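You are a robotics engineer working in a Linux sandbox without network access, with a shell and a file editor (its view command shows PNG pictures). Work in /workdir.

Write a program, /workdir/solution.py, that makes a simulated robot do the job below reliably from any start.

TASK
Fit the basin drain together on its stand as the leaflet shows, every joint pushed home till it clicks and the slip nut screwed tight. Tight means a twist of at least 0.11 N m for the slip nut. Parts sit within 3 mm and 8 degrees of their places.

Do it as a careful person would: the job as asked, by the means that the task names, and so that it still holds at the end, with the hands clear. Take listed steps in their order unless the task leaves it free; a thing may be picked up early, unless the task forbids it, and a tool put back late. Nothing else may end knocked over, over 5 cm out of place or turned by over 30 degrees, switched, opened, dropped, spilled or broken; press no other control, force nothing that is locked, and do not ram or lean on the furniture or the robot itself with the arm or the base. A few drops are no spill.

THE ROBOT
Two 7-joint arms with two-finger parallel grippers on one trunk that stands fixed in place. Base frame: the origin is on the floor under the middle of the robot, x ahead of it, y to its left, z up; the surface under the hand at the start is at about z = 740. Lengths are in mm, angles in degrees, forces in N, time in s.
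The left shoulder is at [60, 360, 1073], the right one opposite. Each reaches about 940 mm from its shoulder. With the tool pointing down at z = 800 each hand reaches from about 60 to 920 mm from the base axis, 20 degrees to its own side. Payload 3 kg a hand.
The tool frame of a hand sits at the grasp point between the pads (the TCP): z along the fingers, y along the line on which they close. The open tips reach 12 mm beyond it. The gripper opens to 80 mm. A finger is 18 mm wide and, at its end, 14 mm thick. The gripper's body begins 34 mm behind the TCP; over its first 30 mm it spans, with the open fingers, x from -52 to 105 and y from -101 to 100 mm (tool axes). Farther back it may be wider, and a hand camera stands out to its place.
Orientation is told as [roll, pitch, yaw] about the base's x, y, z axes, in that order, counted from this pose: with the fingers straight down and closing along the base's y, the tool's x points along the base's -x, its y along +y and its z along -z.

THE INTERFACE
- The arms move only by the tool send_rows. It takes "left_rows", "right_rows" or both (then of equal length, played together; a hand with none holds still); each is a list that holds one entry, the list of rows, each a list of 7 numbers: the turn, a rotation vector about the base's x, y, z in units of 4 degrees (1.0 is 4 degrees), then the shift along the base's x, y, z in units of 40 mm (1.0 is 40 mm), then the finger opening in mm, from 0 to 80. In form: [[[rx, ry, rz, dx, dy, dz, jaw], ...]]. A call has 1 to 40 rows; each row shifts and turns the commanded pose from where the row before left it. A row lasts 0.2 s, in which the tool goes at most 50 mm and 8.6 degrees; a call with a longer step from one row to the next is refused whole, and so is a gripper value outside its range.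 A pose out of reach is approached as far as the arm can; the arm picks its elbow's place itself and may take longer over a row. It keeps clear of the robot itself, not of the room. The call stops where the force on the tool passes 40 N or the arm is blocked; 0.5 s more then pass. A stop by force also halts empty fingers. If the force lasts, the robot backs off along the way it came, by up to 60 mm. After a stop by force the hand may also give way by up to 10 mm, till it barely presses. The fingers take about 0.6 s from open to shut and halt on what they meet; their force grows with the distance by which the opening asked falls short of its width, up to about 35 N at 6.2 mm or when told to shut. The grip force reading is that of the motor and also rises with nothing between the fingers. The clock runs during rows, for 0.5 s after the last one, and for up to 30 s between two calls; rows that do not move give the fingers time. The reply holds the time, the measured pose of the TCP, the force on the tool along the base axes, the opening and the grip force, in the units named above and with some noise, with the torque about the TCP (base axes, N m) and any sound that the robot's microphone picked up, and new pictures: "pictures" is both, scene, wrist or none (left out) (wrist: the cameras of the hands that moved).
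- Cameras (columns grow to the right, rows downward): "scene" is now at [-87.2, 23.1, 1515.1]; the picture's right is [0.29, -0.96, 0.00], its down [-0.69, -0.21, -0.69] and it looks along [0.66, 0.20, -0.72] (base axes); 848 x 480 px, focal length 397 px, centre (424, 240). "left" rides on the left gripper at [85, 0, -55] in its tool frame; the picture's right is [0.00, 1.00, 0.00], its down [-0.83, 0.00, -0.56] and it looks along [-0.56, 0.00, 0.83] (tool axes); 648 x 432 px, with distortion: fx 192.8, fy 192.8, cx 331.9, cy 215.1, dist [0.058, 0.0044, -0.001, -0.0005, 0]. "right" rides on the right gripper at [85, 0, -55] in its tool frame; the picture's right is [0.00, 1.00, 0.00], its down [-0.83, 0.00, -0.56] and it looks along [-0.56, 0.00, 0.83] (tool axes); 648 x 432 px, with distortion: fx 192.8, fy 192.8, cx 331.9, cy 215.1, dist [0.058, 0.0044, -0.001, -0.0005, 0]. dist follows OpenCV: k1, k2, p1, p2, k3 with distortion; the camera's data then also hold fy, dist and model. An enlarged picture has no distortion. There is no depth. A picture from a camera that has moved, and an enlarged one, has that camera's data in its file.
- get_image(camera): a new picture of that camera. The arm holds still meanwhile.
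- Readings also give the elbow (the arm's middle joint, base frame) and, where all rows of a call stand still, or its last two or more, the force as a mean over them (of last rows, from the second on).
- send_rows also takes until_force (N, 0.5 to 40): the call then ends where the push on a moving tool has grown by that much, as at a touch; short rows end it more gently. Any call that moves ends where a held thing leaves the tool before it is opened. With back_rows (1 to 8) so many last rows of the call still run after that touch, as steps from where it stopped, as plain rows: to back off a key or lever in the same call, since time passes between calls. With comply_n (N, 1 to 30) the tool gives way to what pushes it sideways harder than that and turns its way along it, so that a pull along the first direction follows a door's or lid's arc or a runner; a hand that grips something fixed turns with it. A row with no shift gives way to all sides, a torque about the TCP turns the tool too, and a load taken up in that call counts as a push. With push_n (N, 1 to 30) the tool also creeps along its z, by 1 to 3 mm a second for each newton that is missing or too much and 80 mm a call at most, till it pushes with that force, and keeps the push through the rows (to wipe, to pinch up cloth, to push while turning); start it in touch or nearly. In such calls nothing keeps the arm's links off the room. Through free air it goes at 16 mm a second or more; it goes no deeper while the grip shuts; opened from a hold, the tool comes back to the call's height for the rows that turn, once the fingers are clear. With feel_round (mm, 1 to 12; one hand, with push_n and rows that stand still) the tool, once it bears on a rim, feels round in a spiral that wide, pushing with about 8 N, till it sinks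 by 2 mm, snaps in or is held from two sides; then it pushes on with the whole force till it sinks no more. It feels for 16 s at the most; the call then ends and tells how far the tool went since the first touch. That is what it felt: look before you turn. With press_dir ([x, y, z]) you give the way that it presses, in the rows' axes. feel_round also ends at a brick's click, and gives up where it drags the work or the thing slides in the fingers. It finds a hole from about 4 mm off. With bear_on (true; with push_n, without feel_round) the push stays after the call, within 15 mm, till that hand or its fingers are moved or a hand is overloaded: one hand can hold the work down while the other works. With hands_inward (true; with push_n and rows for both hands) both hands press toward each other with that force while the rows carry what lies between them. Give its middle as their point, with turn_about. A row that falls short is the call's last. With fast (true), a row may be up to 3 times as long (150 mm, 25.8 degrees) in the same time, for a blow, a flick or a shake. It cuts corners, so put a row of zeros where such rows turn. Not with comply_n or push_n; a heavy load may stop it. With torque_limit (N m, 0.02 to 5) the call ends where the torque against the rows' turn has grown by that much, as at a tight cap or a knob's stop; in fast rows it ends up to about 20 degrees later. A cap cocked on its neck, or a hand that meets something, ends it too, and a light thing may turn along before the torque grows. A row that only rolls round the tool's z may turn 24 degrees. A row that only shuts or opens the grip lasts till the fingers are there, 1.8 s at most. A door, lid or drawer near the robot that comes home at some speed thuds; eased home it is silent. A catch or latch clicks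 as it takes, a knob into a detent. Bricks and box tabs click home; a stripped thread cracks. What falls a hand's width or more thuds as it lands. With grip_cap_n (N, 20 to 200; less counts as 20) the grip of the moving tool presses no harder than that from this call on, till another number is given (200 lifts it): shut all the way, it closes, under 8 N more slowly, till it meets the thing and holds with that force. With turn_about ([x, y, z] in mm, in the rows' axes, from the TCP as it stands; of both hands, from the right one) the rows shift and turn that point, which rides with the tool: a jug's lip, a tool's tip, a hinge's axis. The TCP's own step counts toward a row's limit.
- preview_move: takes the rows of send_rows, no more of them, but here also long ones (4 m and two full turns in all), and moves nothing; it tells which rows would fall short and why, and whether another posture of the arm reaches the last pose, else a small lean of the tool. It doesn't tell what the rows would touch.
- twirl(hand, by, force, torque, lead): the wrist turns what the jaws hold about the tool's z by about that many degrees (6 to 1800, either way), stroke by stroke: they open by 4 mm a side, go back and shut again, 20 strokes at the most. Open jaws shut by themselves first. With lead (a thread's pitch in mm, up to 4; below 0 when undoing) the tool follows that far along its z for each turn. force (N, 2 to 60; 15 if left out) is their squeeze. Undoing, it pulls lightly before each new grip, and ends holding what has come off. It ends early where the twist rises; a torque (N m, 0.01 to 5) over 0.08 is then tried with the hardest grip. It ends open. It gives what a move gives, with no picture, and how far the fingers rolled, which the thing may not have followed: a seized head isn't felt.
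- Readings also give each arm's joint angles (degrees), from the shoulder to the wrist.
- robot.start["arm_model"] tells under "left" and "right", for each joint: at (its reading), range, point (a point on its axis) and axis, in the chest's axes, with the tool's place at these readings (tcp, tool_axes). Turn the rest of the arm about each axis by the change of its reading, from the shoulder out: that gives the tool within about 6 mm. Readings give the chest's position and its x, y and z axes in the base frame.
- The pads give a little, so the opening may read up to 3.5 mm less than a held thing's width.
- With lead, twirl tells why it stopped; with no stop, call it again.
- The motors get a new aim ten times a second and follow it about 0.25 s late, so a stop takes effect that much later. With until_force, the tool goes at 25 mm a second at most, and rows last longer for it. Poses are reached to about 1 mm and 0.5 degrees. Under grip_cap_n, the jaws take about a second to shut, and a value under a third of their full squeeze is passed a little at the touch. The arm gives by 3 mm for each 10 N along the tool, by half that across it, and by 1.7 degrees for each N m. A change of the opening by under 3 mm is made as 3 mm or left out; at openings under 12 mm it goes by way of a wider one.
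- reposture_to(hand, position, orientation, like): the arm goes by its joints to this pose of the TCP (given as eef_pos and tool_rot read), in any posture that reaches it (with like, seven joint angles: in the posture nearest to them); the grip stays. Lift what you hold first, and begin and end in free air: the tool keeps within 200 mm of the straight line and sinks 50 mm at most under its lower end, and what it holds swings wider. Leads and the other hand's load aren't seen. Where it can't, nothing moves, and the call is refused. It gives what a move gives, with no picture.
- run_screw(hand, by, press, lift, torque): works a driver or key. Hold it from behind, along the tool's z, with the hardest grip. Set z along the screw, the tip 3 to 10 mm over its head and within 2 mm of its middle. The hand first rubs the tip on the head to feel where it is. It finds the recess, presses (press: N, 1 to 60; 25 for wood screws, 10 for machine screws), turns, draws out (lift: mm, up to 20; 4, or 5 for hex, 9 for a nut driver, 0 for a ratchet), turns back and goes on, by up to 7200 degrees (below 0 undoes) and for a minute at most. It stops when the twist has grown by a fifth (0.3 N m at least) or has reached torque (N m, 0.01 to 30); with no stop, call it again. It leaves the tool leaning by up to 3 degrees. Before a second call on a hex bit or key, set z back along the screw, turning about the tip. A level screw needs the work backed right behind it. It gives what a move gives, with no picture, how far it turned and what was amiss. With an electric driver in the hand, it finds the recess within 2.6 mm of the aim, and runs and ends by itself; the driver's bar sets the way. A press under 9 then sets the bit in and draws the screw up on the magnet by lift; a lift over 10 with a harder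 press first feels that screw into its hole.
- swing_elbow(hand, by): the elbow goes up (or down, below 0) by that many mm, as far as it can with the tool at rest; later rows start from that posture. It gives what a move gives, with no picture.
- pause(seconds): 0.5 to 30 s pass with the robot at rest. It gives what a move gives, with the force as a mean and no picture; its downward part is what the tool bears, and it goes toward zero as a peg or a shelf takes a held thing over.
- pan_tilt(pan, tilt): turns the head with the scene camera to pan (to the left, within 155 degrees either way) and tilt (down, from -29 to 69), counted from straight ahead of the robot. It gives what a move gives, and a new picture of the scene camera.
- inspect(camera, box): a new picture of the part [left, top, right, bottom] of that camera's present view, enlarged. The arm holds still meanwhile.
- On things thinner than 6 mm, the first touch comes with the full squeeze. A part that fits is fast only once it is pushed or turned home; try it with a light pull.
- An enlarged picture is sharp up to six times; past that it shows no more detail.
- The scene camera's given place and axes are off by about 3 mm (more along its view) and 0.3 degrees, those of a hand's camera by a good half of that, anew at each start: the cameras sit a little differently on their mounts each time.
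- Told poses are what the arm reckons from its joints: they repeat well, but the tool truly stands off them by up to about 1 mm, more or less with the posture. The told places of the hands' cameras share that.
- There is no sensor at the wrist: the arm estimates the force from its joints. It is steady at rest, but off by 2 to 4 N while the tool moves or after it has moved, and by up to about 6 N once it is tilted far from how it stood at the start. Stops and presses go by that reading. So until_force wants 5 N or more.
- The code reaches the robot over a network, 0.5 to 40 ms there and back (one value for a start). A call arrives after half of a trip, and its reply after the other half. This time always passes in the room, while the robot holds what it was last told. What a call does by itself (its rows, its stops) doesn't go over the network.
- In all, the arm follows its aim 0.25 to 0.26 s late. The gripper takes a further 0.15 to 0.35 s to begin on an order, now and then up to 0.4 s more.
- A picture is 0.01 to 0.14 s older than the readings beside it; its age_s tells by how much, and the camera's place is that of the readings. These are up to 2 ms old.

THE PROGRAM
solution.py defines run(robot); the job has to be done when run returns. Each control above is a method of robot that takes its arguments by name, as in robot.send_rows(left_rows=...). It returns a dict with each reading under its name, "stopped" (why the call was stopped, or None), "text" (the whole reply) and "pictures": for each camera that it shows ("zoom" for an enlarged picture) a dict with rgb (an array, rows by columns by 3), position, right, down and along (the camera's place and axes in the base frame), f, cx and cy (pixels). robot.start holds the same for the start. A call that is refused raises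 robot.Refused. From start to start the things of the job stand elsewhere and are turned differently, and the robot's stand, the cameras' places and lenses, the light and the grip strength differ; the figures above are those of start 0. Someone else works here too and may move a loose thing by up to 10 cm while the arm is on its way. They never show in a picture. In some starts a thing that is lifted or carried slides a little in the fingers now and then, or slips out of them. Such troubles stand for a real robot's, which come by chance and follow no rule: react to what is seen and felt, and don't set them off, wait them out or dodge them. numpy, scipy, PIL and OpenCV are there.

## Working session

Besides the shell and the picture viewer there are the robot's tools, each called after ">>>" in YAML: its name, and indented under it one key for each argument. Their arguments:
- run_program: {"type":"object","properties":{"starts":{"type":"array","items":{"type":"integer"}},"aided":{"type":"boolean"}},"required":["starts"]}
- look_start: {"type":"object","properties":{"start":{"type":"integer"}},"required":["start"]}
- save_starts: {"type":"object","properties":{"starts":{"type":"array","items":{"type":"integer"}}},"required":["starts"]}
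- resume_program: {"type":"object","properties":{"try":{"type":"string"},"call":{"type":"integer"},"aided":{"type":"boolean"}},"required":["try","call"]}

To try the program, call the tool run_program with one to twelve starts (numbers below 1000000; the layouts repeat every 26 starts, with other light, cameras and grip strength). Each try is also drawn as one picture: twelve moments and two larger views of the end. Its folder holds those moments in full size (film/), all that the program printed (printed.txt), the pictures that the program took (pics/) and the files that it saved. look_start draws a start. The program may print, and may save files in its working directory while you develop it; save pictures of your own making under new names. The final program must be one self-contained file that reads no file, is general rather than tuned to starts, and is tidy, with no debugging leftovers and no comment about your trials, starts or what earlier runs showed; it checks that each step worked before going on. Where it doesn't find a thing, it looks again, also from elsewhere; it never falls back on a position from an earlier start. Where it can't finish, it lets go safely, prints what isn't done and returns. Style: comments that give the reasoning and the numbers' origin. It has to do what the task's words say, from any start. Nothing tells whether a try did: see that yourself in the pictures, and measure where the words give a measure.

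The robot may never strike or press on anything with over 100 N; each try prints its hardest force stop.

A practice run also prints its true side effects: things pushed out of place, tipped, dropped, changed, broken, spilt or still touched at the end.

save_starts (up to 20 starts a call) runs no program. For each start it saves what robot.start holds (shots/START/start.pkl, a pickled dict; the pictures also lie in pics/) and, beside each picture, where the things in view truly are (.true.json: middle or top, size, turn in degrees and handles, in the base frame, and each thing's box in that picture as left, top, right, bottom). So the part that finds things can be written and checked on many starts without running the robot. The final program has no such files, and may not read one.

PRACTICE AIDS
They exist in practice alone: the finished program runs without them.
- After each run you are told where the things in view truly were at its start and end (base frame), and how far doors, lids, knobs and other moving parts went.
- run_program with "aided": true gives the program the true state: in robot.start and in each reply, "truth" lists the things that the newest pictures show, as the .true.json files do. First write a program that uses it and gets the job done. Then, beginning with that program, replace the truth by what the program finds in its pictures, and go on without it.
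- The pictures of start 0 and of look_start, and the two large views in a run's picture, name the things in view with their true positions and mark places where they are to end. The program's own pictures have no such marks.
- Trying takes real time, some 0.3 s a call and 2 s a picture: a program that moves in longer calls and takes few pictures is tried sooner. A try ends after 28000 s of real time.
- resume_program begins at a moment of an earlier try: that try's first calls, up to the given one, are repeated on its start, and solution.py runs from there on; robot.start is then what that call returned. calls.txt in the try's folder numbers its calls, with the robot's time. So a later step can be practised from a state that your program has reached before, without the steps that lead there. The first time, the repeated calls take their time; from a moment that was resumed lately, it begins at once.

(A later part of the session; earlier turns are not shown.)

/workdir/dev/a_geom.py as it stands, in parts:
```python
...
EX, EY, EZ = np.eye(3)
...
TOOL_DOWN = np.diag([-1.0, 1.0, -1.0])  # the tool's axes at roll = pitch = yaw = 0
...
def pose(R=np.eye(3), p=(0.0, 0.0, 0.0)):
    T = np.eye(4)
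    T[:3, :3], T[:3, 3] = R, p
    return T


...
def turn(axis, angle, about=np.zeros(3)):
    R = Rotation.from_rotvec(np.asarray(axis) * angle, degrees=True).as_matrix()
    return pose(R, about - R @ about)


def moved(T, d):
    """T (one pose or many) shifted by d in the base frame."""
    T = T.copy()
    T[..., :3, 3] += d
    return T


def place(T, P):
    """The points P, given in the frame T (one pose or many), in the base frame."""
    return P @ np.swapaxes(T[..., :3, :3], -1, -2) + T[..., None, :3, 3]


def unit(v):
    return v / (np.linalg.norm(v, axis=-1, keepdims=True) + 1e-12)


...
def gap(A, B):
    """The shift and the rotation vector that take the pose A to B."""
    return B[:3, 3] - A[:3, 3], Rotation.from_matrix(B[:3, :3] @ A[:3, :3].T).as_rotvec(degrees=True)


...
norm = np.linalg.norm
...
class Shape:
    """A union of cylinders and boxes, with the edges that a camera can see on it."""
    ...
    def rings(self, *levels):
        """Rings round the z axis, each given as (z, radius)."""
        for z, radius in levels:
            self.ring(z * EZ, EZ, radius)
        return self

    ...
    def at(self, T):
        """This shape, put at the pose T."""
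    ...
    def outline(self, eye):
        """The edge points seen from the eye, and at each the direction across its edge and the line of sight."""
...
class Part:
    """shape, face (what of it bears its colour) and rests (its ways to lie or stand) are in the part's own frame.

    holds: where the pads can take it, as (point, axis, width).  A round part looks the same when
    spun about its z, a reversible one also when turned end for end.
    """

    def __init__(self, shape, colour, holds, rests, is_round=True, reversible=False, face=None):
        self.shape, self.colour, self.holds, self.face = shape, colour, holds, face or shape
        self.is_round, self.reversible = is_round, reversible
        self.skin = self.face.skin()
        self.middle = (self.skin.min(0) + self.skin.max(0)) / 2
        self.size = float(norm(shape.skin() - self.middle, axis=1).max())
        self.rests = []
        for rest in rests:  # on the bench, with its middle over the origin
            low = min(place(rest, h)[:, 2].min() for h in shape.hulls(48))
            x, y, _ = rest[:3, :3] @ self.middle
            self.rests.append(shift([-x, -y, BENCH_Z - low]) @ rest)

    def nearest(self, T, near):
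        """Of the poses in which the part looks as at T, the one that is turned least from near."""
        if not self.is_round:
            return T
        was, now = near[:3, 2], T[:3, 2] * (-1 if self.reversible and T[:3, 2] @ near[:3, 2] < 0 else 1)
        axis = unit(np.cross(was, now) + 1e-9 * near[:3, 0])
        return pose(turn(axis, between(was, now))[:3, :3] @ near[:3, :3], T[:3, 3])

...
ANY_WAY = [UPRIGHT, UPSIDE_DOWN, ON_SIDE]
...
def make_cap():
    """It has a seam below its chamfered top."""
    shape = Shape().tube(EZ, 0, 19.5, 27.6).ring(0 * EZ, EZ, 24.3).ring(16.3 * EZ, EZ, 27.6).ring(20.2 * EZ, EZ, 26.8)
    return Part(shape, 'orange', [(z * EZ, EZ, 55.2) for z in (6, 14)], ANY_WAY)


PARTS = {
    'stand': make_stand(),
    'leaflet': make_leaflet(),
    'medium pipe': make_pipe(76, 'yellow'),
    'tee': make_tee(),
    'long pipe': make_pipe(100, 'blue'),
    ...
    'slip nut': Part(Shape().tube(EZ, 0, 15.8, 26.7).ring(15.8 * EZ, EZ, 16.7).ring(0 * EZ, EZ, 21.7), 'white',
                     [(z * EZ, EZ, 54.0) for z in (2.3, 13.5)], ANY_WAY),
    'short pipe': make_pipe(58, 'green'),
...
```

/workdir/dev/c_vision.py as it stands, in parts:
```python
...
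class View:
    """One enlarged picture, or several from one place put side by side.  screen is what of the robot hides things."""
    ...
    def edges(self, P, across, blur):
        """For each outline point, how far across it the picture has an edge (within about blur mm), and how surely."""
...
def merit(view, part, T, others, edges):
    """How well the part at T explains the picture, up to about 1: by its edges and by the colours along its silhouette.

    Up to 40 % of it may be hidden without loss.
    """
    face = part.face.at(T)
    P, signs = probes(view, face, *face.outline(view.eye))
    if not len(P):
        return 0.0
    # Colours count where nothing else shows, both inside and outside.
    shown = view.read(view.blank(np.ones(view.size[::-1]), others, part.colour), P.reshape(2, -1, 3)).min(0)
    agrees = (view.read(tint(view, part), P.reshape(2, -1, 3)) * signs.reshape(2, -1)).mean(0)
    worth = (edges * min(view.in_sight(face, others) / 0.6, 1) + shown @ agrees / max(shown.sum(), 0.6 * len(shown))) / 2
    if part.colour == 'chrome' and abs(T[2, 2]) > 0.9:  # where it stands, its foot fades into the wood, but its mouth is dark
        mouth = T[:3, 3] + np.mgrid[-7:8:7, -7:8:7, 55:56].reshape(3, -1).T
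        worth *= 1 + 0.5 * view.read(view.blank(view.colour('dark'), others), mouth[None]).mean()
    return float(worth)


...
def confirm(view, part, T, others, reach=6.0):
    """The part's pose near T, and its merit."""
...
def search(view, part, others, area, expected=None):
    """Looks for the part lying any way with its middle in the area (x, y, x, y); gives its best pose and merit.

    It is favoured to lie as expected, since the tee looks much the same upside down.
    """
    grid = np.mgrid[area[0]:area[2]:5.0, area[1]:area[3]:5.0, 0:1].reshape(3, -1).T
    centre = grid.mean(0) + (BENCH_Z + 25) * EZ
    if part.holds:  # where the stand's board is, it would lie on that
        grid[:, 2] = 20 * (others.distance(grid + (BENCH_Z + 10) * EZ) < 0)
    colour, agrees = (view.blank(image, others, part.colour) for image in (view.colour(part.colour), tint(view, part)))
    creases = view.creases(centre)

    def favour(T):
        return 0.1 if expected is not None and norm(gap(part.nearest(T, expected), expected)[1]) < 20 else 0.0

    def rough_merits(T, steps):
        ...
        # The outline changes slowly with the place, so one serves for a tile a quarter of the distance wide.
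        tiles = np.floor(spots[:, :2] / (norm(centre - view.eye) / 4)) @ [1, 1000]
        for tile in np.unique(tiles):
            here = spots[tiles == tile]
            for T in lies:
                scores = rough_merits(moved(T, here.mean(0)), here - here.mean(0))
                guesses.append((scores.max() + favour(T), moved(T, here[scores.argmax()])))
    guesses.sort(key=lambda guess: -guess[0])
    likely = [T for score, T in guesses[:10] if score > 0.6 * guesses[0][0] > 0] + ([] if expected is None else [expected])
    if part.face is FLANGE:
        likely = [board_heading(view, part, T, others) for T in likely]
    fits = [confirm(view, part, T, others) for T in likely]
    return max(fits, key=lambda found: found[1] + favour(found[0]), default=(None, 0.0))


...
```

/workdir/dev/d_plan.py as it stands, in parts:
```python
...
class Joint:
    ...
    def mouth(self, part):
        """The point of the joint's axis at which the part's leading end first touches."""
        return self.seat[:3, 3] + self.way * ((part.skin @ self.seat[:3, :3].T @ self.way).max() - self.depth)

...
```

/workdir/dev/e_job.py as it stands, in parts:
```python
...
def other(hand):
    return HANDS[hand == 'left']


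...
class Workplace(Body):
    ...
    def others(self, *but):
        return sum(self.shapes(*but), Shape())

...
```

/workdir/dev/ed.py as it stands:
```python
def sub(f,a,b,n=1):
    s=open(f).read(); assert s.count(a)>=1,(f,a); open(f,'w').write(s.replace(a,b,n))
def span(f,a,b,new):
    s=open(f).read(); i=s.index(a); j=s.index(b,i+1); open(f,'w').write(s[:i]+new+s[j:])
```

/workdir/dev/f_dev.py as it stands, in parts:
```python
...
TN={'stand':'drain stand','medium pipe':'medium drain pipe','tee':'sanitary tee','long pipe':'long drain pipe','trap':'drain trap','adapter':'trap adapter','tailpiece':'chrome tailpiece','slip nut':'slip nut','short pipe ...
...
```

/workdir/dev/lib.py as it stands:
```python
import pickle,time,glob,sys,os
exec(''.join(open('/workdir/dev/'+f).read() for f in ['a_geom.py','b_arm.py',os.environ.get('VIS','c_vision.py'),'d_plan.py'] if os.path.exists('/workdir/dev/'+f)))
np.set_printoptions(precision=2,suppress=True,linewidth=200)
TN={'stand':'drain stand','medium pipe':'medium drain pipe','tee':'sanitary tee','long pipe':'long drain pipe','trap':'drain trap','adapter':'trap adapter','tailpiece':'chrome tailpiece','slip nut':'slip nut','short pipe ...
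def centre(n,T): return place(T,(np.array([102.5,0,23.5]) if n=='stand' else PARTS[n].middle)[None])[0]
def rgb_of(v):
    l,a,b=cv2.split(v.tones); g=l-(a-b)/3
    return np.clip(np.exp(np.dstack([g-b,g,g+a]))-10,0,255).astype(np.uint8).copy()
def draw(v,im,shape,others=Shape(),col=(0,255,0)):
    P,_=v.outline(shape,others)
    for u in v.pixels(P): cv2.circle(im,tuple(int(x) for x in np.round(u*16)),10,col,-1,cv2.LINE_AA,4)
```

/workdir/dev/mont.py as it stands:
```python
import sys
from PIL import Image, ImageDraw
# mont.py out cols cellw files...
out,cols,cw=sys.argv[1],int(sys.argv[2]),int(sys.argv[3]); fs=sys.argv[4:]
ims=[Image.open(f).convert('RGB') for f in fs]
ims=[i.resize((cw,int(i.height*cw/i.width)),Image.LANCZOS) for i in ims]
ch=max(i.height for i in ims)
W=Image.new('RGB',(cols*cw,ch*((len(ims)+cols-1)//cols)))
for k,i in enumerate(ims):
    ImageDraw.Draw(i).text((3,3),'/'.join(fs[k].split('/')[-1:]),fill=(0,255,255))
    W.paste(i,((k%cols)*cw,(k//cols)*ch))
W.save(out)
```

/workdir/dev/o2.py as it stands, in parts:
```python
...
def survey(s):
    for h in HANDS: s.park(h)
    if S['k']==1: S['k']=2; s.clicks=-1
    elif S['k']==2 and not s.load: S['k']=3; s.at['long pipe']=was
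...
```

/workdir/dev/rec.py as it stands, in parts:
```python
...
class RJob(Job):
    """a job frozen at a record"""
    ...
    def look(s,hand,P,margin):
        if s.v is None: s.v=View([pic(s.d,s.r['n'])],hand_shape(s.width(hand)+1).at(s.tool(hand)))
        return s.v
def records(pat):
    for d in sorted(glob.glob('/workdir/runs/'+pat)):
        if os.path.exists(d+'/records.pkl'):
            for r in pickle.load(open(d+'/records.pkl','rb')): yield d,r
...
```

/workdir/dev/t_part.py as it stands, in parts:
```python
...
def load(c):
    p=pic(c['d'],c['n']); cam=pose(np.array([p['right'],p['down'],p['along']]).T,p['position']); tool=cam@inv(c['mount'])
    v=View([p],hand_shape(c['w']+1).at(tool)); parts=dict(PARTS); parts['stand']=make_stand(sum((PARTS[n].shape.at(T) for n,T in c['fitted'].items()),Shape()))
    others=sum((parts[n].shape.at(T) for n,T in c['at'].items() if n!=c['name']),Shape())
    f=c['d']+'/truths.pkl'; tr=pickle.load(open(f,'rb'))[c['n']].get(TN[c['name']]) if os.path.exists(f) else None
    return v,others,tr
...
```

View /workdir/dev/m.png

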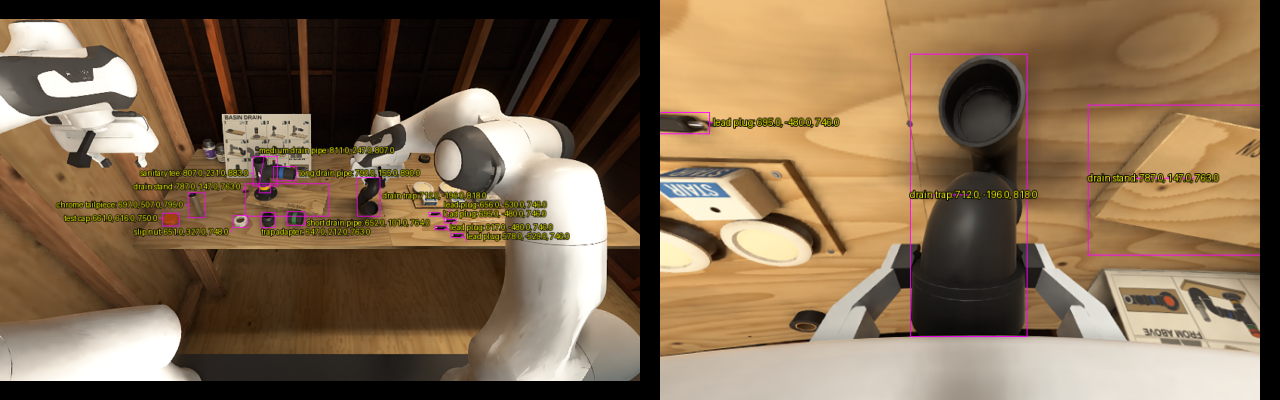

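```bash
cd /workdir/dev; cat d_plan.py
```

```text
# --------------------------------------------------------------------------------------- planning

class Joint:
    """A part's seat in the stand's frame, the way it goes there, onto what, and how far it is from first touch to home.

    rest: where it is once it is let go there.
    """

    def __init__(self, seat, way, onto, depth=SOCKET, clicks=True, fall=0.0):
        self.seat, self.way, self.onto, self.depth, self.clicks = seat, way, onto, depth, clicks
        self.rest, self.level = moved(seat, fall * way), bool(way[2] == 0)

    def mouth(self, part):
        """The point of the joint's axis at which the part's leading end first touches."""
        return self.seat[:3, 3] + self.way * ((part.skin @ self.seat[:3, :3].T @ self.way).max() - self.depth)

    def blindness(self, tools):
        """A cost on the tool's poses: above an upright joint, a camera that looks upward misses the stand."""
        return 4 * ramp(tools[:, 2, :3] @ CAMERA_AXIS, -0.15, 0.05) * (not self.level)


# In the leaflet's order.  Each seat follows from the one before, the parts' lengths and the depth of a socket.
JOINTS = {
    'medium pipe': Joint(shift([0, 0, 67]), -EZ, 'stand'),
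    'tee': Joint(shift([0, 0, 142]), -EZ, 'medium pipe'),
    'long pipe': Joint(shift([94, 0, 149.2]) @ turn(EY, 90), -EX, 'tee'),
    'trap': Joint(shift([126, 0, 149.2]), -EX, 'long pipe'),
    'adapter': Joint(shift([243, 0, 109.1]), -EZ, 'trap'),
    'tailpiece': Joint(shift([243, 0, 170]), -EZ, 'adapter', 40, clicks=False),
    'slip nut': Joint(shift([243, 0, 190]), -EZ, 'tailpiece', 22, clicks=False, fall=40),  # it falls onto the thread
    'short pipe': Joint(shift([0, 0, 208]), -EZ, 'tee'),
    'cap': Joint(shift([0, 0, 221]), -EZ, 'short pipe', 16),
}
NUT_LOOSE = JOINTS['slip nut'].rest
NUT_PITCH, NUT_TRAVEL = 2.2, 6.5  # it seats after three turns
NUT_AHEAD, NUT_OPEN = 4.0, 64.0   # the pads' middle lies that far beyond the TCP; the opening clears the ribs by 4.5 mm
ASTRIDE = 22.0    # with that opening the fingertips sit astride a part that lies, and on the rim of one that stands
STAND_OFF = 22.0  # between two parts while the hand looks at their joint
HOVER = 85.0      # the hand looks at a part from this far back: there its camera's axis meets the fingers'
LEAN = 100.0      # how far from straight down the fingers may point
SECOND_GRASP = 2.5  # what putting a part down in between costs; 1 is about a joint at the end of its range
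SLACK = 2.5       # what a plan may be off when its part has been measured again
GIVE = 15.0       # to push with 30 N an arm has to aim that far beyond home, as it gives, and so does one that holds the stand
BACK_OFF = 50.0   # then the fingers are clear of what they let go

# Where to feel for a joint, which takes a part that is up to 0.9 mm off: spots 1.25 mm apart, the likeliest first.
# The first number is along the camera's line of sight, where it errs half as much again as across it.
TOUCHES = sorted((1.25 * np.array([i + j / 2, 0.87 * j]) for i in range(-6, 7) for j in range(-3, 4)),
                 key=lambda spot: norm(spot / [1.5, 1]))[:36]


def backed(T, by):
    return T @ shift(-by * EZ)


def open_for(width):
    return min(80.0, width + 20.0)


def balls_at(T, balls):
    return np.concatenate([place(T, balls[:, :3]), np.broadcast_to(balls[:, 3:], (len(T), len(balls), 1))], 2)


class Balls:
    """An arm in one posture, as a thing in the other's way."""

    def __init__(self, balls):
        self.middles, self.radii = balls[:, :3], balls[:, 3]

    def skin(self):
        return np.vstack([self.middles - self.radii[:, None], self.middles + self.radii[:, None]])

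    def distance(self, P):
        return (cdist(P, self.middles) - self.radii).min(1)


class Room:
    """What an arm must keep clear of: things (Shape or Balls), the wall on the left, and the bench.

    slack: how much of the room wanted may be given up.
    """

    def __init__(self, things, wall=np.inf, slack=0.0, floor=BENCH_Z):
        self.wall, self.slack, self.floor = wall, slack, floor - slack
        self.things = [(thing, skin.min(0), skin.max(0)) for thing in things for skin in [thing.skin()]]

    def clearance(self, balls):
        """For n sets of balls (n x m x 4), the room that each has; what is over 30 mm is not told apart."""
        P, r = balls[..., :3].reshape(-1, 3), balls[..., 3].ravel()
        room = np.minimum(self.wall - P[:, 1] - r, 30)
        lowest, highest = np.ascontiguousarray(P.T - r - 30), np.ascontiguousarray(P.T + r + 30)
        for thing, low, high in self.things:
            near = np.flatnonzero((lowest < high[:, None]).all(0) & (highest > low[:, None]).all(0))
            room[near] = np.minimum(room[near], thing.distance(P[near]) - r[near])
        room = np.minimum(room + self.slack, 5 * (P[:, 2] - r - self.floor))  # the bench's height is surer than the rest
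        return room.reshape(balls.shape[:2]).min(1)

    def around(self, T, balls):
        """The room that the balls have when carried to each of the poses T; in batches, to spare the memory."""
        return np.concatenate([self.clearance(balls_at(some, balls)) for some in np.array_split(T, 1 + len(T) // 100)])


class Grasps:
    """All ways to hold a part, as the tool's poses in its frame, and the widths.

    Grasps of one kind differ only by a spin or a reversal that leaves the part looking the same.
    """

    def __init__(self, part):
        # The pads' middle is 4 mm beyond the TCP.  The trap has only one hold, and lies far out: it needs more choice.
        step, backs = (7.5, (4, 9)) if part is PARTS['trap'] else (15, (3,))
        steps = np.arange(0, 360, step)
        poses, widths, touches, alone = [], [], [], Room([part.shape], floor=-np.inf)
        for point, axis, width in part.holds:
            y = square_to(axis)[0]
            first = pose(np.column_stack([np.cross(y, axis), y, axis]), point)
            tools = np.array([first @ turn(EZ, a) for a in steps])[:, None] @ np.array([turn(EY, a) for a in steps])
            tools = np.array([backed(tools, back) for back in backs]).reshape(-1, 4, 4)
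            for back, opening in ((0, width + 2), (0, open_for(width)), (20, open_for(width)), (40, open_for(width))):
                tools = tools[alone.around(backed(tools, back), hand_balls(opening)) > 0]
            poses.append(tools)
            widths += [width] * len(tools)
            line = point + np.outer(np.arange(-15.5, 16), axis)
            line = place(inv(tools), line[part.shape.distance(line + (width / 2 - 1) * y) < 0])
            touches.append((np.abs(line[..., ::2] - [0, 4]) < 9).all(2).sum(1))
        self.poses, self.widths = np.concatenate(poses), np.array(widths)
        self.risks = 1.5 * ramp(np.concatenate(touches), 13, 8)  # a pad that touches along less than 13 mm may lose the part
        sight = unit(part.middle - place(self.poses, HAND_CAMERA[None])[:, 0])
        slant = np.degrees(np.arccos(np.abs(sight[:, 2])))
        self.risks += 1.5 * ramp(slant, 33, 20)  # seen end on, it hardly shows how it leans
        self.kinds = np.arange(len(self.poses))
        self.alike = np.eye(4)[None]
        if part.is_round:
            traits = self.poses[:, 2] * (np.sign(self.poses[:, 2, 3:]) if part.reversible else 1)
            self.kinds = np.unique(np.round(traits, 2) + 0.0, axis=0, return_inverse=True)[1].ravel()
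            self.alike = np.array([turn(EZ, a) @ end for a in steps for end in [UPRIGHT, UPSIDE_DOWN][:1 + part.reversible]])

    def by_kind(self, costs):
        """The least cost of each kind, along the last axis."""
        best = np.full((self.kinds.max() + 1, *costs.shape[:-1]), np.inf)
        np.minimum.at(best, self.kinds, costs.T)
        return best.T

    def over_bench(self, T):
        """Which grasps the bench itself allows on the part at T."""
        tools = T @ self.poses
        clear = Room([]).around(tools, hand_balls(open_for(self.widths.min()))) > 0
        return clear & (-tools[:, 2, 2] > np.cos(np.radians(LEAN)))


@functools.cache
def grasps_of(name):
    return Grasps(PARTS[name])


@functools.cache
def load_balls(part):
    """Points on the part, some 10 mm apart at the least."""
    skin = part.skin[np.unique(np.round(part.skin / 14), axis=0, return_index=True)[1]]
    return np.hstack([skin, np.zeros((len(skin), 1))])


def rate(arm, room, stations):
    """The cost of n ways of doing a thing (inf: can't be done), and the arm's posture at the first station of each.

    stations: the tool's poses (n x 4 x 4) and its balls, for each place that the hand goes through
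    in straight moves.
    """
    down = -stations[0][0][:, 2, 2]
    costs, postures = np.full(len(down), np.inf), np.zeros((len(down), 7))
    live = np.flatnonzero(down > np.cos(np.radians(LEAN)))
    gaps = np.full(len(down), 30.0)
    for tools, balls in stations[::-1]:
        if len(live):
            gaps[live] = np.minimum(gaps[live], room.around(tools[live], balls))
            live = live[gaps[live] > 0]
    strain, Q = np.zeros(len(down)), None
    for tools, _ in stations:
        if not len(live):
            return costs, postures
        first = Q is None
        Q, reached = arm.solve(tools[live], Q)
        if first:
            postures[live] = Q
        gaps[live] = np.minimum(gaps[live], room.clearance(arm.balls(Q)[1]))
        strain[live] = np.maximum(strain[live], arm.strain(Q)[0])
        good = reached & (gaps[live] > 0)
        live, Q = live[good], Q[good]
    whims = (stations[0][0][:, :3, :3] * arm.whim).sum((1, 2))
    costs[live] = (strain + 1.5 * np.exp(-gaps.clip(0) / 5) + 0.6 * (1 - down) + whims)[live]
    return costs, postures


def pick_stations(tools, width):
    """Looking, coming in, and lifted; putting a part down is the same backwards."""
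    wide, shut = hand_balls(open_for(width)), hand_balls(width)
    return [(backed(tools, HOVER), wide), (backed(tools, HOVER / 2), wide), (tools, wide), (moved(tools, 40 * EZ), shut)]


def fit_stations(tools, width, way, depth):
    """Looking at the joint, half way, home, pushing, let go and backed off."""
    shut, loose = hand_balls(width - 1), hand_balls(width + 14)
    far = -(depth + STAND_OFF) * way
    return [(moved(tools, far), shut), (moved(tools, far / 2), shut), (tools, shut), (moved(tools, GIVE * way), shut[-3:]),
            (tools, loose), (backed(tools, BACK_OFF / 2), loose), (backed(tools, BACK_OFF), loose)]


def rate_grasps(arm, room, grasps, places, stations, tried=True):
    """rate() for the grasps of a part (columns) at each of some places (rows)."""
    costs, postures = np.full((len(places), len(grasps.poses)), np.inf), np.zeros((len(places), len(grasps.poses), 7))
    for width in np.unique(grasps.widths):
        these = (grasps.widths == width) & tried
        tools = places[:, None] @ grasps.poses[these]
        found = rate(arm, room, stations(tools.reshape(-1, 4, 4), width))
        costs[:, these], postures[:, these] = found[0].reshape(tools.shape[:2]), found[1].reshape(*tools.shape[:2], 7)
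    return costs + grasps.risks, postures


def spare_places(room, part, front):
    """For each of the part's rests, poses to put it down in: at the clearest spot of each strip of the bench."""
    spots = []
    for y in np.arange(-220, room.wall - 200, 150):
        grid = np.mgrid[front + part.size:800:15, y:y + 150:15, 0:1].reshape(3, -1).T
        free = np.min([shape.distance(grid + (BENCH_Z + 20) * EZ) for shape, _, _ in room.things], axis=0)
        spots.append(grid[(np.minimum(free, part.size + 80) - 0.12 * grid[:, 0]).argmax()])  # near is better than far
    for lies in part.lies(30):
        places = np.array([moved(lie, spot) for spot in spots for lie in lies])
        yield places[room.around(moved(places, 8 * EZ), load_balls(part)) > 15]


def via_bench(arms, rooms, name, front, before, after):
    """Ways to put the part down and take it anew: the places, and for each hand the cost by place and kind of grasp.

    before, after: for each hand and kind of grasp, the cost up to the put-down, and from the new pick on.
    """
    part, grasps = PARTS[name], grasps_of(name)

    def at_places(hand, places, flat, elsewhere):
        """For some 30 of the kinds, spread over the cheaper ones: what they cost at each place, and elsewhere."""
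        kinds = np.unique(grasps.kinds[flat & np.isfinite(elsewhere[grasps.kinds])])
        kinds = kinds[np.argsort(elsewhere[kinds])][:90]
        tried = flat & np.isin(grasps.kinds, kinds[::1 + len(kinds) // 35])
        return grasps.by_kind(rate_grasps(arms[hand], rooms[hand], grasps, places, pick_stations, tried)[0]) + elsewhere

    found, costs = [], {hand: [] for hand in arms}
    for rest, places in zip(part.rests, spare_places(rooms['left'], part, front)):
        flat = grasps.over_bench(rest)
        if any(np.isfinite(before[hand][grasps.kinds[flat]]).any() for hand in arms):
            onward = np.min([at_places(hand, places, flat, after[hand]).min(1) for hand in arms], axis=0)
            onward += SECOND_GRASP + (part.is_round and abs(rest[2, 2]) < 0.9)  # on its side it may roll
            found.append(places[np.isfinite(onward)])
            for hand in arms:
                costs[hand].append(at_places(hand, found[-1], flat, before[hand]) + onward[np.isfinite(onward), None])
    nowhere = np.full((1, grasps.kinds.max() + 1), np.inf)
    return np.concatenate(found + [UPRIGHT[None]]), {hand: np.vstack(costs[hand] + [nowhere]) for hand in arms}


def plan_pick(arms, rooms, name, T, fit_costs, front):
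    """Chooses how to take the part that lies at T: (hand, grasp, posture at the hover, poses to put it down in).

    fit_costs tells for each hand what it costs to fit the part in each kind of grasp.  Where no
    grasp serves both for taking and for fitting, the part is put down another way in between.
    """
    grasps = grasps_of(name)
    picks, postures = {}, {}
    for hand, arm in arms.items():
        (picks[hand],), (postures[hand],) = rate_grasps(arm, rooms[hand], grasps, T[None], pick_stations)
    takes = {hand: grasps.by_kind(picks[hand]) for hand in arms}
    if np.isinf(list(takes.values())).all():
        return None

    def by_way_of_bench(after):
        places, costs = via_bench(arms, rooms, name, front, takes, after)
        return [(table.min(), hand, kind, places[np.argsort(table[:, kind])[:min(6, np.isfinite(table[:, kind]).sum())]])
                for hand, table in costs.items() for kind in [table.min(0).argmin()]]

    plans = [(costs.min(), hand, costs.argmin(), None) for hand in arms for costs in [takes[hand] + fit_costs[hand]]]
    if min(plan[0] for plan in plans) > SECOND_GRASP:
        plans += by_way_of_bench(fit_costs)
    if min(plan[0] for plan in plans) == np.inf:  # twice, then: the first time just to bring other grasps within reach
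        anyhow = grasps.by_kind(np.where(grasps.over_bench(T), 0, np.inf))
        later = via_bench(arms, rooms, name, front, dict.fromkeys(arms, anyhow), fit_costs)[1]
        plans += by_way_of_bench({hand: later[hand].min(0) for hand in arms})
    cost, hand, kind, places = min(plans, key=lambda plan: plan[0])
    index = np.where(grasps.kinds == kind, picks[hand], np.inf).argmin()
    return None if np.isinf(cost) else (hand, index, postures[hand][index], places)


def plan_strokes(arms, rooms, centre):
    """Chooses how to turn the nut about the point centre: (hand, first pose of the tool, arc, posture at the hover).

    The tailpiece stands 65 mm proud of the nut, and the gripper's body begins 34 mm behind the
    pads.  So the hand can't come from above and roll: it comes from the side and swings round.
    """
    tools = np.array([shift(centre) @ turn(EZ, a) @ pose(TOOL_DOWN) @ turn(EY, lean) @ shift(-NUT_AHEAD * EZ)
                      for lean in (-82, -74, -66, 66, 74, 82) for a in np.arange(0, 360, 7.5)])
    balls, plans = hand_balls(NUT_OPEN), []
    for hand, arm in arms.items():
        for arc in (90, 75, 60, 45, 30):
            swung = [turn(EZ, -a, centre) @ tools for a in range(0, arc + 1, 15)]
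            path = [backed(tools, HOVER), backed(tools, HOVER / 2), *swung, *(moved(T, -NUT_TRAVEL * EZ) for T in swung[::-1])]
            costs, postures = rate(arm, rooms[hand], [(T, balls) for T in path])
            plans.append((costs.min() + 120 / arc, hand, tools[costs.argmin()], arc, postures[costs.argmin()]))
    cost, *plan = min(plans, key=lambda plan: plan[0])
    return None if np.isinf(cost) else plan


def plan_drag(arms, rooms, name, T, fit_costs, front):
    """Chooses how to draw the part at T to where it can be taken, with the fingertips pressing on it or just behind it.

    Gives (hand, the tool's pose in the part's frame, the pull, posture at the hover).
    """
    part, grasps, balls = PARTS[name], grasps_of(name), hand_balls(ASTRIDE)
    middle, skin, alone = place(T, part.middle[None])[0], place(T, part.skin), Room([part.shape.at(T)], floor=BENCH_Z - 1)
    on_top = np.array([shift(skin[:, 2].max() * EZ) @ turn(EZ, a) @ pose(TOOL_DOWN) @ turn(EY, lean) @ turn(EZ, roll)
                       for lean in (0, 15, 30, 42, 54, 66) for a in range(0, 360 if lean else 1, 15)
                       for roll in range(0, 360, 15)]) @ shift(-13 * EZ)

    @functools.cache
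    def easiest(hand):
        """The poses that strain the arm least, and the spot they are over: the part's middle, or else its nearest stretch."""
        line = place(T, part.shape.limbs[:, :3])
        for spot in (middle, line[norm(line - arms[hand].points[0], axis=1).argmin()]):
            tools = moved(on_top, spot * [1, 1, 0])
            costs = rate(arms[hand], rooms[hand], [(tools, balls)])[0]
            if np.isfinite(costs).sum() > 25:
                break
        return tools[np.argsort(costs)[:50]], spot

    def starts(hand, way):
        """Poses let down onto the part or the bench, and a cost: the tips should hook it from behind and from both sides."""
        tools, spot = easiest(hand)
        behind = ((middle - skin) @ way).max() if spot is middle else HUB
        tools = np.concatenate([moved(tools, 16 * EZ - back * way) for back in (0, 0.7 * behind, behind + 14)])
        for drop in [8] * 12 + [4, 2, 1, 0.5]:
            tools = moved(tools, np.outer(alone.around(moved(tools, -drop * EZ), balls) > 0, -drop * EZ))
        side = np.cross(EZ, way)
        ahead, *sides = (ramp(alone.around(moved(tools, 6 * d), balls), 0, -4) for d in (way, side, -side))
        return tools, 2 * (1 - ahead) + 1.5 * (1 - np.minimum(*sides))

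    def room_at(poses):
        return rooms['left'].around(moved(poses, 8 * EZ), load_balls(part))

    def worth(end):
        """What taking the part costs there; where that can't be done yet, nearer and freer is better."""
        costs = [(min(norm(end[:2, 3] - arm.points[0, :2]) for arm in arms.values()) - room_at(end[None])[0]) / 20]
        for hand, arm in arms.items():
            takes = grasps.by_kind(rate_grasps(arm, rooms[hand], grasps, end[None], pick_stations)[0][0])
            costs.append((takes + np.minimum(fit_costs[hand], 2 * SECOND_GRASP)).min())
        return min(costs)

    plans = [(np.inf,)]
    for way in (turn(EZ, angle)[:3, 0] for angle in range(0, 360, 20)):
        starts_of = functools.cache(functools.partial(starts, way=way))
        for by in (35, 70, 120, 190):
            pull = by * way
            swept = np.array([moved(T, far * way) for far in range(by, 0, -15)])
            if room_at(swept).min() < min(room_at(T[None])[0] - 1, 4) or middle[0] + pull[0] < front + part.size / 2:
                break
            then = functools.cache(functools.partial(worth, moved(T, pull)))
            for hand, arm in arms.items():
                tools, doubts = starts_of(hand)
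                path = [moved(backed(tools, back), 20 * EZ) for back in (HOVER - 20, 0)]
                path += [moved(tools, far * way) for far in np.linspace(0, by, 2 + by // 20)] + [moved(tools, pull + 40 * EZ)]
                costs, postures = rate(arm, rooms[hand], [(poses, balls) for poses in path])
                costs += doubts + by / 100
                best = costs.argmin()
                if np.isfinite(costs[best]):
                    plans.append((costs[best] + then(), hand, inv(T) @ tools[best], pull, postures[best]))
            if plans[-1][0] < 12:  # the part can be taken there: no need to draw it farther
                break
    cost, *plan = min(plans, key=lambda plan: plan[0])
    return None if np.isinf(cost) else plan


def find_route(arm, room, start, goal, balls):
    """Postures that lead from start to goal by straight moves of the joints, or None.  balls: the hand and its load."""
    def sweep(Q):
        tools, links = arm.balls(Q)
        return tools[:, :3, 3], np.minimum(room.clearance(links), room.around(tools, balls))

    ends, spare = sweep(np.array([start, goal]))

    def is_free(a, b):
        spots, gaps = sweep(np.linspace(a, b, 3 + int(np.abs(b - a).max() / 1.5)))
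        # The room wanted, but near either end only what is there.
        return (gaps >= np.minimum((spare - 2 + wanted / 120 * cdist(spots, ends)).min(1), wanted)).all()

    def ways_out(q):
        """Postures that the arm gets to freely from q, each with a cost; straight up is cheapest."""
        T = arm.chain(q[None])[0][0]
        out = (T[:3, 3] - arm.points[0]) * [1, 1, 0]
        up = EZ - 0.3 * ramp(norm(out), 600, 720) * unit(out)  # a hand that is far out also has to come nearer
        steps = [by * up for by in (50, 110, 200)]
        steps += [by * way + height * up for way in (-T[:3, 2], -EX, EX, -EY, EY) for by, height in ((70, 70), (160, 30))]
        postures = arm.solve(np.array([moved(T, step) for step in steps]), q)[0]
        return [(0, q)] + [(step[2] + 3 * norm(step[:2]), p) for step, p in zip(steps, postures) if is_free(q, p)]

    scatter = np.random.default_rng(0)
    for wanted in (18, 8):
        if is_free(start, goal):
            return [goal]
        lasts = ways_out(goal)
        pairs = sorted(((h + k, a, b) for h, a in ways_out(start) for k, b in lasts), key=lambda pair: pair[0])
        for _, a, b in pairs:
            if is_free(a, b):
                return [a, b, goal]
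        for _ in range(150):
            _, a, b = pairs[scatter.integers(len(pairs))]
            detour = np.clip((a + b) / 2 + scatter.normal(0, 20, 7) - 15 * np.eye(7)[1], *arm.limits.T)  # the shoulder raised
            if is_free(a, detour) and is_free(detour, b):
                return [a, detour, b, goal]
    return None
```

```bash
cd /workdir/dev; cat > t_flip.py <<'E'
from rec import *
names=sys.argv[2:] or ['cap','slip nut','adapter']
def cases(pat):
    for d,r in records(pat):
        if r['kind']!='see_part' or 'offsets' not in r: continue
        p=None
        for n in names:
            t=r['truth'].get(TN[n])
            if n in r['at'] and t:
                tool=pose(Rotation.from_euler('xyz',r['now'][r['hand']+'_tool_rot'],degrees=True).as_matrix()@TOOL_DOWN,r['now'][r['hand']+'_eef_pos'])
                if norm(place(tool,85*EZ[None])[0]-t['centre'])<35 and t['centre'][2]<800: yield d,r,n,t
out=[]
for d,r,n,t in cases(sys.argv[1]): out.append((d,r,n,t))
import collections
print(collections.Counter((n,round(t['tilt']/30)*30) for d,r,n,t in out))
pickle.dump(out,open('flip.pkl','wb'))
for d,r,n,t in out:
    if t['tilt']>150: print(d[-13:],r['n'],n,t['tilt'],t['centre'])
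E
time python3 t_flip.py '*'
```

```text
Counter({('adapter', 0): 34, ('slip nut', 0): 33, ('cap', 0): 32, ('cap', 180): 7})
/049_start176 661 cap 180 [763.0, 558.0, 750.0]
/049_start176 811 cap 180 [590.0, 213.0, 750.0]
/049_start176 958 cap 180 [592.0, 213.0, 750.0]
/049_start176 1126 cap 180 [589.0, -71.0, 750.0]
/049_start176 1286 cap 180 [589.0, -72.0, 750.0]
/049_start176 1439 cap 180 [591.0, 378.0, 750.0]
/049_start176 1606 cap 180 [592.0, -71.0, 750.0]
real	0m0.872s
user	0m0.825s
sys	0m0.047s
```

```bash
cd /workdir/dev; sed -i "s/ or 'offsets' not in r//" t_flip.py; python3 t_flip.py '*' | head -30; cat > t_flip2.py <<'E'
from rec import *
out=pickle.load(open('flip.pkl','rb')); res={}
for k,(d,r,n,t) in enumerate(out):
    if sys.argv[1:] and n not in sys.argv[1:]: continue
    if 20<t['tilt']<160: continue
    try: j=RJob(d,r); v=j.look(r['hand'],None,0)
    except Exception as e: continue
    v.eye+=j.tool(r['hand'])[:3,:3]@j.offsets.get(r['hand'],np.zeros(3))
    part=PARTS[n]; ms=[confirm(v,part,moved(rest,np.array(t['centre'])*[1,1,0]),j.others(n))[1] for rest in part.rests[:2]]
    flip=t['tilt']>90
    res.setdefault((n,flip),[]).append((ms[int(flip)],ms[int(flip)]-ms[1-flip],d[-12:],r['n']))
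for key,L in res.items():
    a=np.array([x[:2] for x in L]); print(key,len(L),'merit min %.2f med %.2f'%(a[:,0].min(),np.median(a[:,0])),'lead',np.sort(a[:,1])[:8],'med %.2f'%np.median(a[:,1]),[x[2:] for x in sorted(L,key=lambda x:x[1])[:3]])
E
time python3 t_flip2.py
```

```text
Counter({('adapter', 0): 71, ('slip nut', 0): 64, ('cap', 0): 63, ('cap', 180): 7, ('adapter', 90): 1})
/049_start176 661 cap 180 [763.0, 558.0, 750.0]
/049_start176 811 cap 180 [590.0, 213.0, 750.0]
/049_start176 958 cap 180 [592.0, 213.0, 750.0]
/049_start176 1126 cap 180 [589.0, -71.0, 750.0]
/049_start176 1286 cap 180 [589.0, -72.0, 750.0]
/049_start176 1439 cap 180 [591.0, 378.0, 750.0]
/049_start176 1606 cap 180 [592.0, -71.0, 750.0]
('adapter', False) 67 merit min 0.00 med 0.76 lead [0.   0.06 0.06 0.08 0.09 0.09 0.1  0.1 ] med 0.21 [('/026_start49', 159), ('s/030_start4', 323), ('s/029_start6', 222)]
('slip nut', False) 63 merit min 0.73 med 0.86 lead [0.12 0.12 0.12 0.12 0.13 0.13 0.13 0.13] med 0.16 [('s/030_start9', 244), ('043_start175', 325), ('043_start171', 325)]
('cap', False) 62 merit min 0.40 med 0.82 lead [0.05 0.06 0.07 0.08 0.09 0.09 0.09 0.09] med 0.15 [('035_start141', 460), ('031_start127', 397), ('031_start117', 397)]
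('cap', True) 7 merit min 0.70 med 0.84 lead [0.01 0.01 0.02 0.02 0.03 0.04 0.06] med 0.02 [('049_start176', 1606), ('049_start176', 661), ('049_start176', 958)]
real	0m21.370s
user	0m20.924s
sys	0m0.124s
```

```bash
cd /workdir/dev; mkdir -p bak4; cp [a-f]_*.py bak4/; cat ed.py; cat > /tmp/e1.py <<'E'
import sys; sys.path.insert(0,'/workdir/dev')
from ed import *
sub('a_geom.py','''    spun about its z, a reversible one also when turned end for end.
    """

    def __init__(self, shape, colour, holds, rests, is_round=True, reversible=False, face=None):
        self.shape, self.colour, self.holds, self.face = shape, colour, holds, face or shape
        self.is_round, self.reversible = is_round, reversible
''','''    spun about its z, a reversible one also when turned end for end.  smooth: a ring, as (z, radius),
    on which it has no edge, but would show the rim of its mouth if it lay the other way round.
    """

    def __init__(self, shape, colour, holds, rests, is_round=True, reversible=False, face=None, smooth=()):
        self.shape, self.colour, self.holds, self.face = shape, colour, holds, face or shape
        self.is_round, self.reversible, self.smooth = is_round, reversible, Shape().rings(*smooth)
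''')
sub('a_geom.py','''[(z * EZ, EZ, 55.2) for z in (6, 14)], ANY_WAY)''','''[(z * EZ, EZ, 55.2) for z in (6, 14)], ANY_WAY, smooth=[(19.9, 24.0)])''')
sub('a_geom.py','''for z in (2.3, 13.5)], ANY_WAY),''','''for z in (2.3, 13.5)], ANY_WAY, smooth=[(15.8, 21.7)]),''')
sub('c_vision.py','''    return float(worth)
''','''    P, across = view.outline(part.smooth.at(T), face + others)
    if len(P):
        worth -= 0.3 * view.edges(P, across, 0.7)[1].mean()
    return float(worth)
''')
sub('c_vision.py','''    It is favoured to lie as expected, since the tee looks much the same upside down.
''','''    It is favoured to lie as expected, since the tee looks much the same upside down; but of a round
    part, the head can't tell one end from the other.
''')
sub('c_vision.py','''    def favour(T):
        return 0.1 if expected is not None and norm(gap(part.nearest(T, expected), expected)[1]) < 20 else 0.0
''','''    hunches = [] if expected is None else [expected, expected @ turn(EX, 180, part.middle)][:1 + part.is_round]

    def favour(T):
        return 0.1 * any(norm(gap(part.nearest(T, hunch), hunch)[1]) < 20 for hunch in hunches)
''')
sub('c_vision.py''' if 0 else 'c_vision.py',''' + ([] if expected is None else [expected])
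''',''' + hunches
''')
E
python3 /tmp/e1.py; time python3 t_flip2.py cap 'slip nut'
```

```text
def sub(f,a,b,n=1):
    s=open(f).read(); assert s.count(a)>=1,(f,a); open(f,'w').write(s.replace(a,b,n))
def span(f,a,b,new):
    s=open(f).read(); i=s.index(a); j=s.index(b,i+1); open(f,'w').write(s[:i]+new+s[j:])
('slip nut', False) 63 merit min 0.73 med 0.86 lead [0.12 0.12 0.12 0.12 0.12 0.12 0.13 0.13] med 0.16 [('s/030_start9', 244), ('043_start175', 325), ('043_start171', 325)]
('cap', False) 62 merit min 0.40 med 0.80 lead [0.04 0.04 0.05 0.05 0.06 0.07 0.07 0.08] med 0.13 [('032_start132', 438), ('035_start141', 460), ('032_start135', 433)]
('cap', True) 7 merit min 0.70 med 0.84 lead [0.16 0.16 0.16 0.16 0.16 0.17 0.19] med 0.16 [('049_start176', 1606), ('049_start176', 958), ('049_start176', 1286)]
real	0m13.536s
user	0m13.747s
sys	0m0.122s
```

```bash
cd /workdir/dev; cat > /tmp/e1.py <<'E'
import sys; sys.path.insert(0,'/workdir/dev')
from ed import *
sub('a_geom.py','smooth=[(19.9, 24.0)]','smooth=[(19.9, 24.0), (3.7, 27.6)]')
E
python3 /tmp/e1.py; time python3 t_flip2.py cap; python3 mont.py m.png 3 430 /workdir/runs/032_start132/v438.jpg /workdir/runs/035_start141/v460.jpg /workdir/runs/032_start135/v433.jpg
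```

```text
('cap', False) 62 merit min 0.35 med 0.76 lead [0.12 0.13 0.18 0.19 0.2  0.2  0.2  0.21] med 0.27 [('035_start141', 460), ('031_start127', 397), ('032_start132', 438)]
('cap', True) 7 merit min 0.58 med 0.75 lead [0.05 0.06 0.08 0.08 0.1  0.1  0.13] med 0.08 [('049_start176', 1606), ('049_start176', 661), ('049_start176', 811)]
real	0m8.003s
user	0m8.203s
sys	0m0.070s
```

View /workdir/dev/m.png

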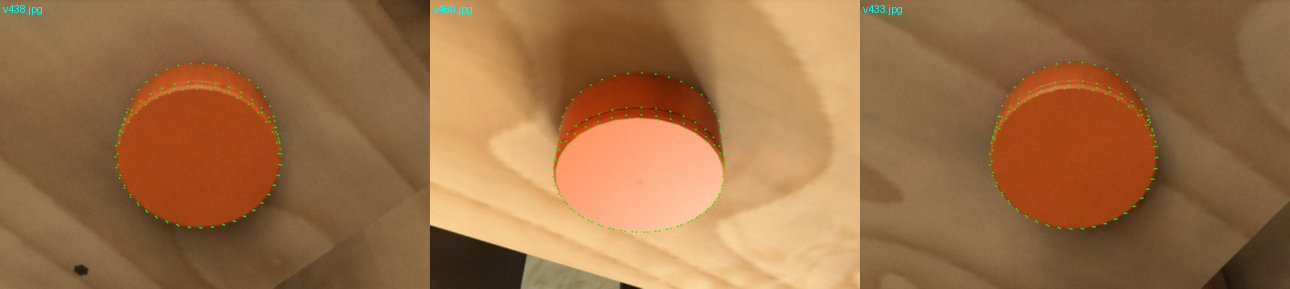

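```bash
cd /workdir/dev; cat > /tmp/e1.py <<'E'
import sys; sys.path.insert(0,'/workdir/dev')
from ed import *
sub('a_geom.py','smooth=[(19.9, 24.0), (3.7, 27.6)]','mouth=(24.2, 19.9)')
sub('a_geom.py','smooth=[(15.8, 21.7)]','mouth=(21.7, 15.8)')
sub('a_geom.py','''  smooth: a ring, as (z, radius),
    on which it has no edge, but would show the rim of its mouth if it lay the other way round.
''','''  mouth: where only the end at
    z = 0 has one, its radius and the z of the other end.
''')
sub('a_geom.py','smooth=()):','mouth=None):')
sub('a_geom.py','self.smooth = is_round, reversible, Shape().rings(*smooth)','self.mouth = is_round, reversible, mouth')
span('c_vision.py','''    P, across = view.outline(part.smooth''','''    return float(worth)''','''    for z, rim in ((0, 0.7), (part.mouth[1], 0.0)) if part.mouth else ():  # only the mouth's rim tells the two ends apart
        P, across = view.outline(Shape().rings((z, part.mouth[0])).at(T), face + others)
        worth -= 0.3 * abs(view.edges(P, across, 0.7)[1].mean() - rim) if len(P) else 0.0
''')
E
python3 /tmp/e1.py; time python3 t_flip2.py cap 'slip nut'; cat t_survey.py; cat t_look.py | head -40
```

```text
('slip nut', False) 63 merit min 0.73 med 0.86 lead [0.33 0.33 0.33 0.33 0.33 0.33 0.34 0.34] med 0.37 [('s/030_start9', 244), ('/030_start11', 252), ('043_start175', 325)]
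('cap', False) 62 merit min 0.40 med 0.80 lead [0.16 0.18 0.18 0.19 0.24 0.24 0.24 0.25] med 0.30 [('032_start132', 438), ('032_start135', 433), ('035_start141', 460)]
('cap', True) 7 merit min 0.66 med 0.83 lead [0.13 0.13 0.13 0.14 0.15 0.16 0.17] med 0.14 [('049_start176', 1606), ('049_start176', 958), ('049_start176', 1439)]
from lib import *
ims=[]
for s in map(int,sys.argv[1:]):
    d=pickle.load(open(f'../runs/010_start{s}/survey.pkl','rb')); th={t['name']:t for t in d['start']['truth']}
    t0=time.time(); v=View(d['zooms']); known={}; out=[]; im=rgb_of(v)
    for n in ['medium pipe','long pipe','short pipe','cap','trap','stand','tee','adapter','leaflet','slip nut','tailpiece']:
        t1=time.time(); others=sum((PARTS[k].shape.at(T) for k,T in known.items()),Shape())
        T,m=search(v,PARTS[n],others,(500,-260,1120 if n=='leaflet' else 980,780))
        if T is None: out.append(n+' NONE'); continue
        known[n]=T; e=centre(n,T)-th[TN[n]]['centre'] if TN[n] in th else T[:3,3]
        out.append('%s %.2f(%d,%d,%d)%.0fs'%(n[:4],m,*np.round(e),time.time()-t1)+('y%.1f'%(heading(T[:3,0])-th[TN[n]]['yaw']) if n=='stand' else ''))
        draw(v,im,PARTS[n].shape.at(T),others)
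    print(s,' '.join(out)); ims.append(im[:478,:1450])
cv2.imwrite('m.png',np.vstack(ims[:4]))
# replays see_part / see_joint / see_nut records with the old or the new vision
from rec import *
import sys,collections
G=Workplace.see_part.__globals__; out=collections.defaultdict(list); last=[]
_settle=G['settle']
def settle(*a,**k):
    r=_settle(*a,**k); last.append(r); return r
G['settle']=settle
_search=G['search']
def search(*a,**k):
    r=_search(*a,**k); last.append(r); return r
G['search']=search
res={}
for d,r in records('031*'):
    k=r['kind']; j=RJob(d,r); last.clear(); tool=j.tool(r['hand']); tr=r['truth']
    try:
        if k=='see_part':
            n=min((n for n in j.at if n in JOINTS),key=lambda n:norm(place(j.at[n],PARTS[n].middle[None])[0]-place(tool,np.array([[0,0,85.]]))[0]))
            j.see_part(r['hand'],n); res[d,r['n']]=('part',n,last[-1][1],j.at[n])
        elif k=='see_stand' and j.load and j.load.hand==r['hand']:
            n=j.load.name
            if n=='tee': continue
            T=j.see_joint(r['hand'],n); res[d,r['n']]=('joint',n,last[-1][1],T,max(last[0][1],last[1][1]))
        elif k=='see_stand' and 'slip nut' in j.fitted and not j.load:
            dn=j.see_nut(r['hand']); res[d,r['n']]=('nut','slip nut',max(x[1] for x in last[2:]),j.at['stand']@j.fitted['slip nut'],max(last[0][1],last[1][1]))
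    except Trouble as e: res[d,r['n']]=(k,str(e),last[-1][1],np.eye(4))
pickle.dump(res,open('look_%s.pkl'%sys.argv[1],'wb'))
real	0m13.553s
user	0m13.742s
sys	0m0.138s
```

```bash
cd /workdir/dev; cat > /tmp/e1.py <<'E'
import sys; sys.path.insert(0,'/workdir/dev')
from ed import *
span('c_vision.py','''    for z, rim in ((0, 0.7)''','''    return float(worth)''','''    facing = unit(view.eye - T[:3, 3]) @ T[:3, 2]
    if part.mouth and abs(facing) > 0.5:  # only the rim of the mouth tells the ends apart; some 70 % of it shows as an edge
        z, rim = (0, 0.7) if facing < 0 else (part.mouth[1], 0.0)
        P, across = view.outline(Shape().rings((z, part.mouth[0])).at(T), others)
        worth -= 0.3 * abs(view.edges(P, across, 0.7)[1].mean() - rim) if len(P) else 0.0
''')
E
python3 /tmp/e1.py; time python3 t_flip2.py cap 'slip nut'; cat > t_s2.py <<'E'
from lib import *
for s in map(int,sys.argv[1:]):
    f=f'../runs/010_start{s}/survey.pkl'
    if not os.path.exists(f): continue
    d=pickle.load(open(f,'rb')); th={t['name']:t for t in d['start']['truth']}
    v=View(d['zooms']); out=[]
    for n in ['cap','slip nut']:
        c=th[TN[n]]['centre']; area=(c[0]-60,c[1]-60,c[0]+60,c[1]+60)
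        T,m=search(v,PARTS[n],Shape(),area); mo=PARTS[n].mouth; PARTS[n].mouth=None; T0,m0=search(v,PARTS[n],Shape(),area); PARTS[n].mouth=mo
        out.append('%s %.2f z%.0f (was %.2f z%.0f)'%(n,m,T[2,2],m0,T0[2,2]))
    print(s,*out)
E
python3 t_s2.py $(seq 0 25)
```

```text
('slip nut', False) 63 merit min 0.73 med 0.86 lead [0.16 0.33 0.33 0.33 0.33 0.33 0.33 0.34] med 0.37 [('031_start128', 477), ('s/030_start9', 244), ('/030_start11', 252)]
('cap', False) 62 merit min 0.40 med 0.80 lead [0.09 0.15 0.16 0.18 0.18 0.19 0.24 0.24] med 0.30 [('038_start154', 447), ('031_start128', 650), ('032_start132', 438)]
('cap', True) 7 merit min 0.66 med 0.83 lead [0.13 0.13 0.13 0.14 0.15 0.16 0.17] med 0.14 [('049_start176', 1606), ('049_start176', 958), ('049_start176', 1439)]
0 cap 0.81 z1 (was 0.83 z1) slip nut 0.82 z1 (was 0.82 z1)
1 cap 0.81 z1 (was 0.87 z1) slip nut 0.85 z1 (was 0.85 z1)
3 cap 0.83 z1 (was 0.88 z1) slip nut 0.87 z1 (was 0.87 z1)
11 cap 0.78 z1 (was 0.82 z1) slip nut 0.84 z1 (was 0.84 z1)
13 cap 0.82 z1 (was 0.86 z1) slip nut 0.85 z1 (was 0.85 z1)
15 cap 0.88 z1 (was 0.89 z1) slip nut 0.85 z1 (was 0.85 z1)
16 cap 0.85 z1 (was 0.87 z1) slip nut 0.88 z1 (was 0.88 z1)
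18 cap 0.86 z1 (was 0.88 z1) slip nut 0.87 z1 (was 0.87 z1)
21 cap 0.79 z1 (was 0.84 z1) slip nut 0.86 z1 (was 0.86 z1)
23 cap 0.84 z1 (was 0.86 z1) slip nut 0.59 z1 (was 0.59 z1)
24 cap 0.85 z1 (was 0.89 z1) slip nut 0.42 z-0 (was 0.47 z0)
25 cap 0.77 z1 (was 0.83 z1) slip nut 0.83 z1 (was 0.83 z1)
real	0m12.246s
user	0m12.457s
sys	0m0.120s
```

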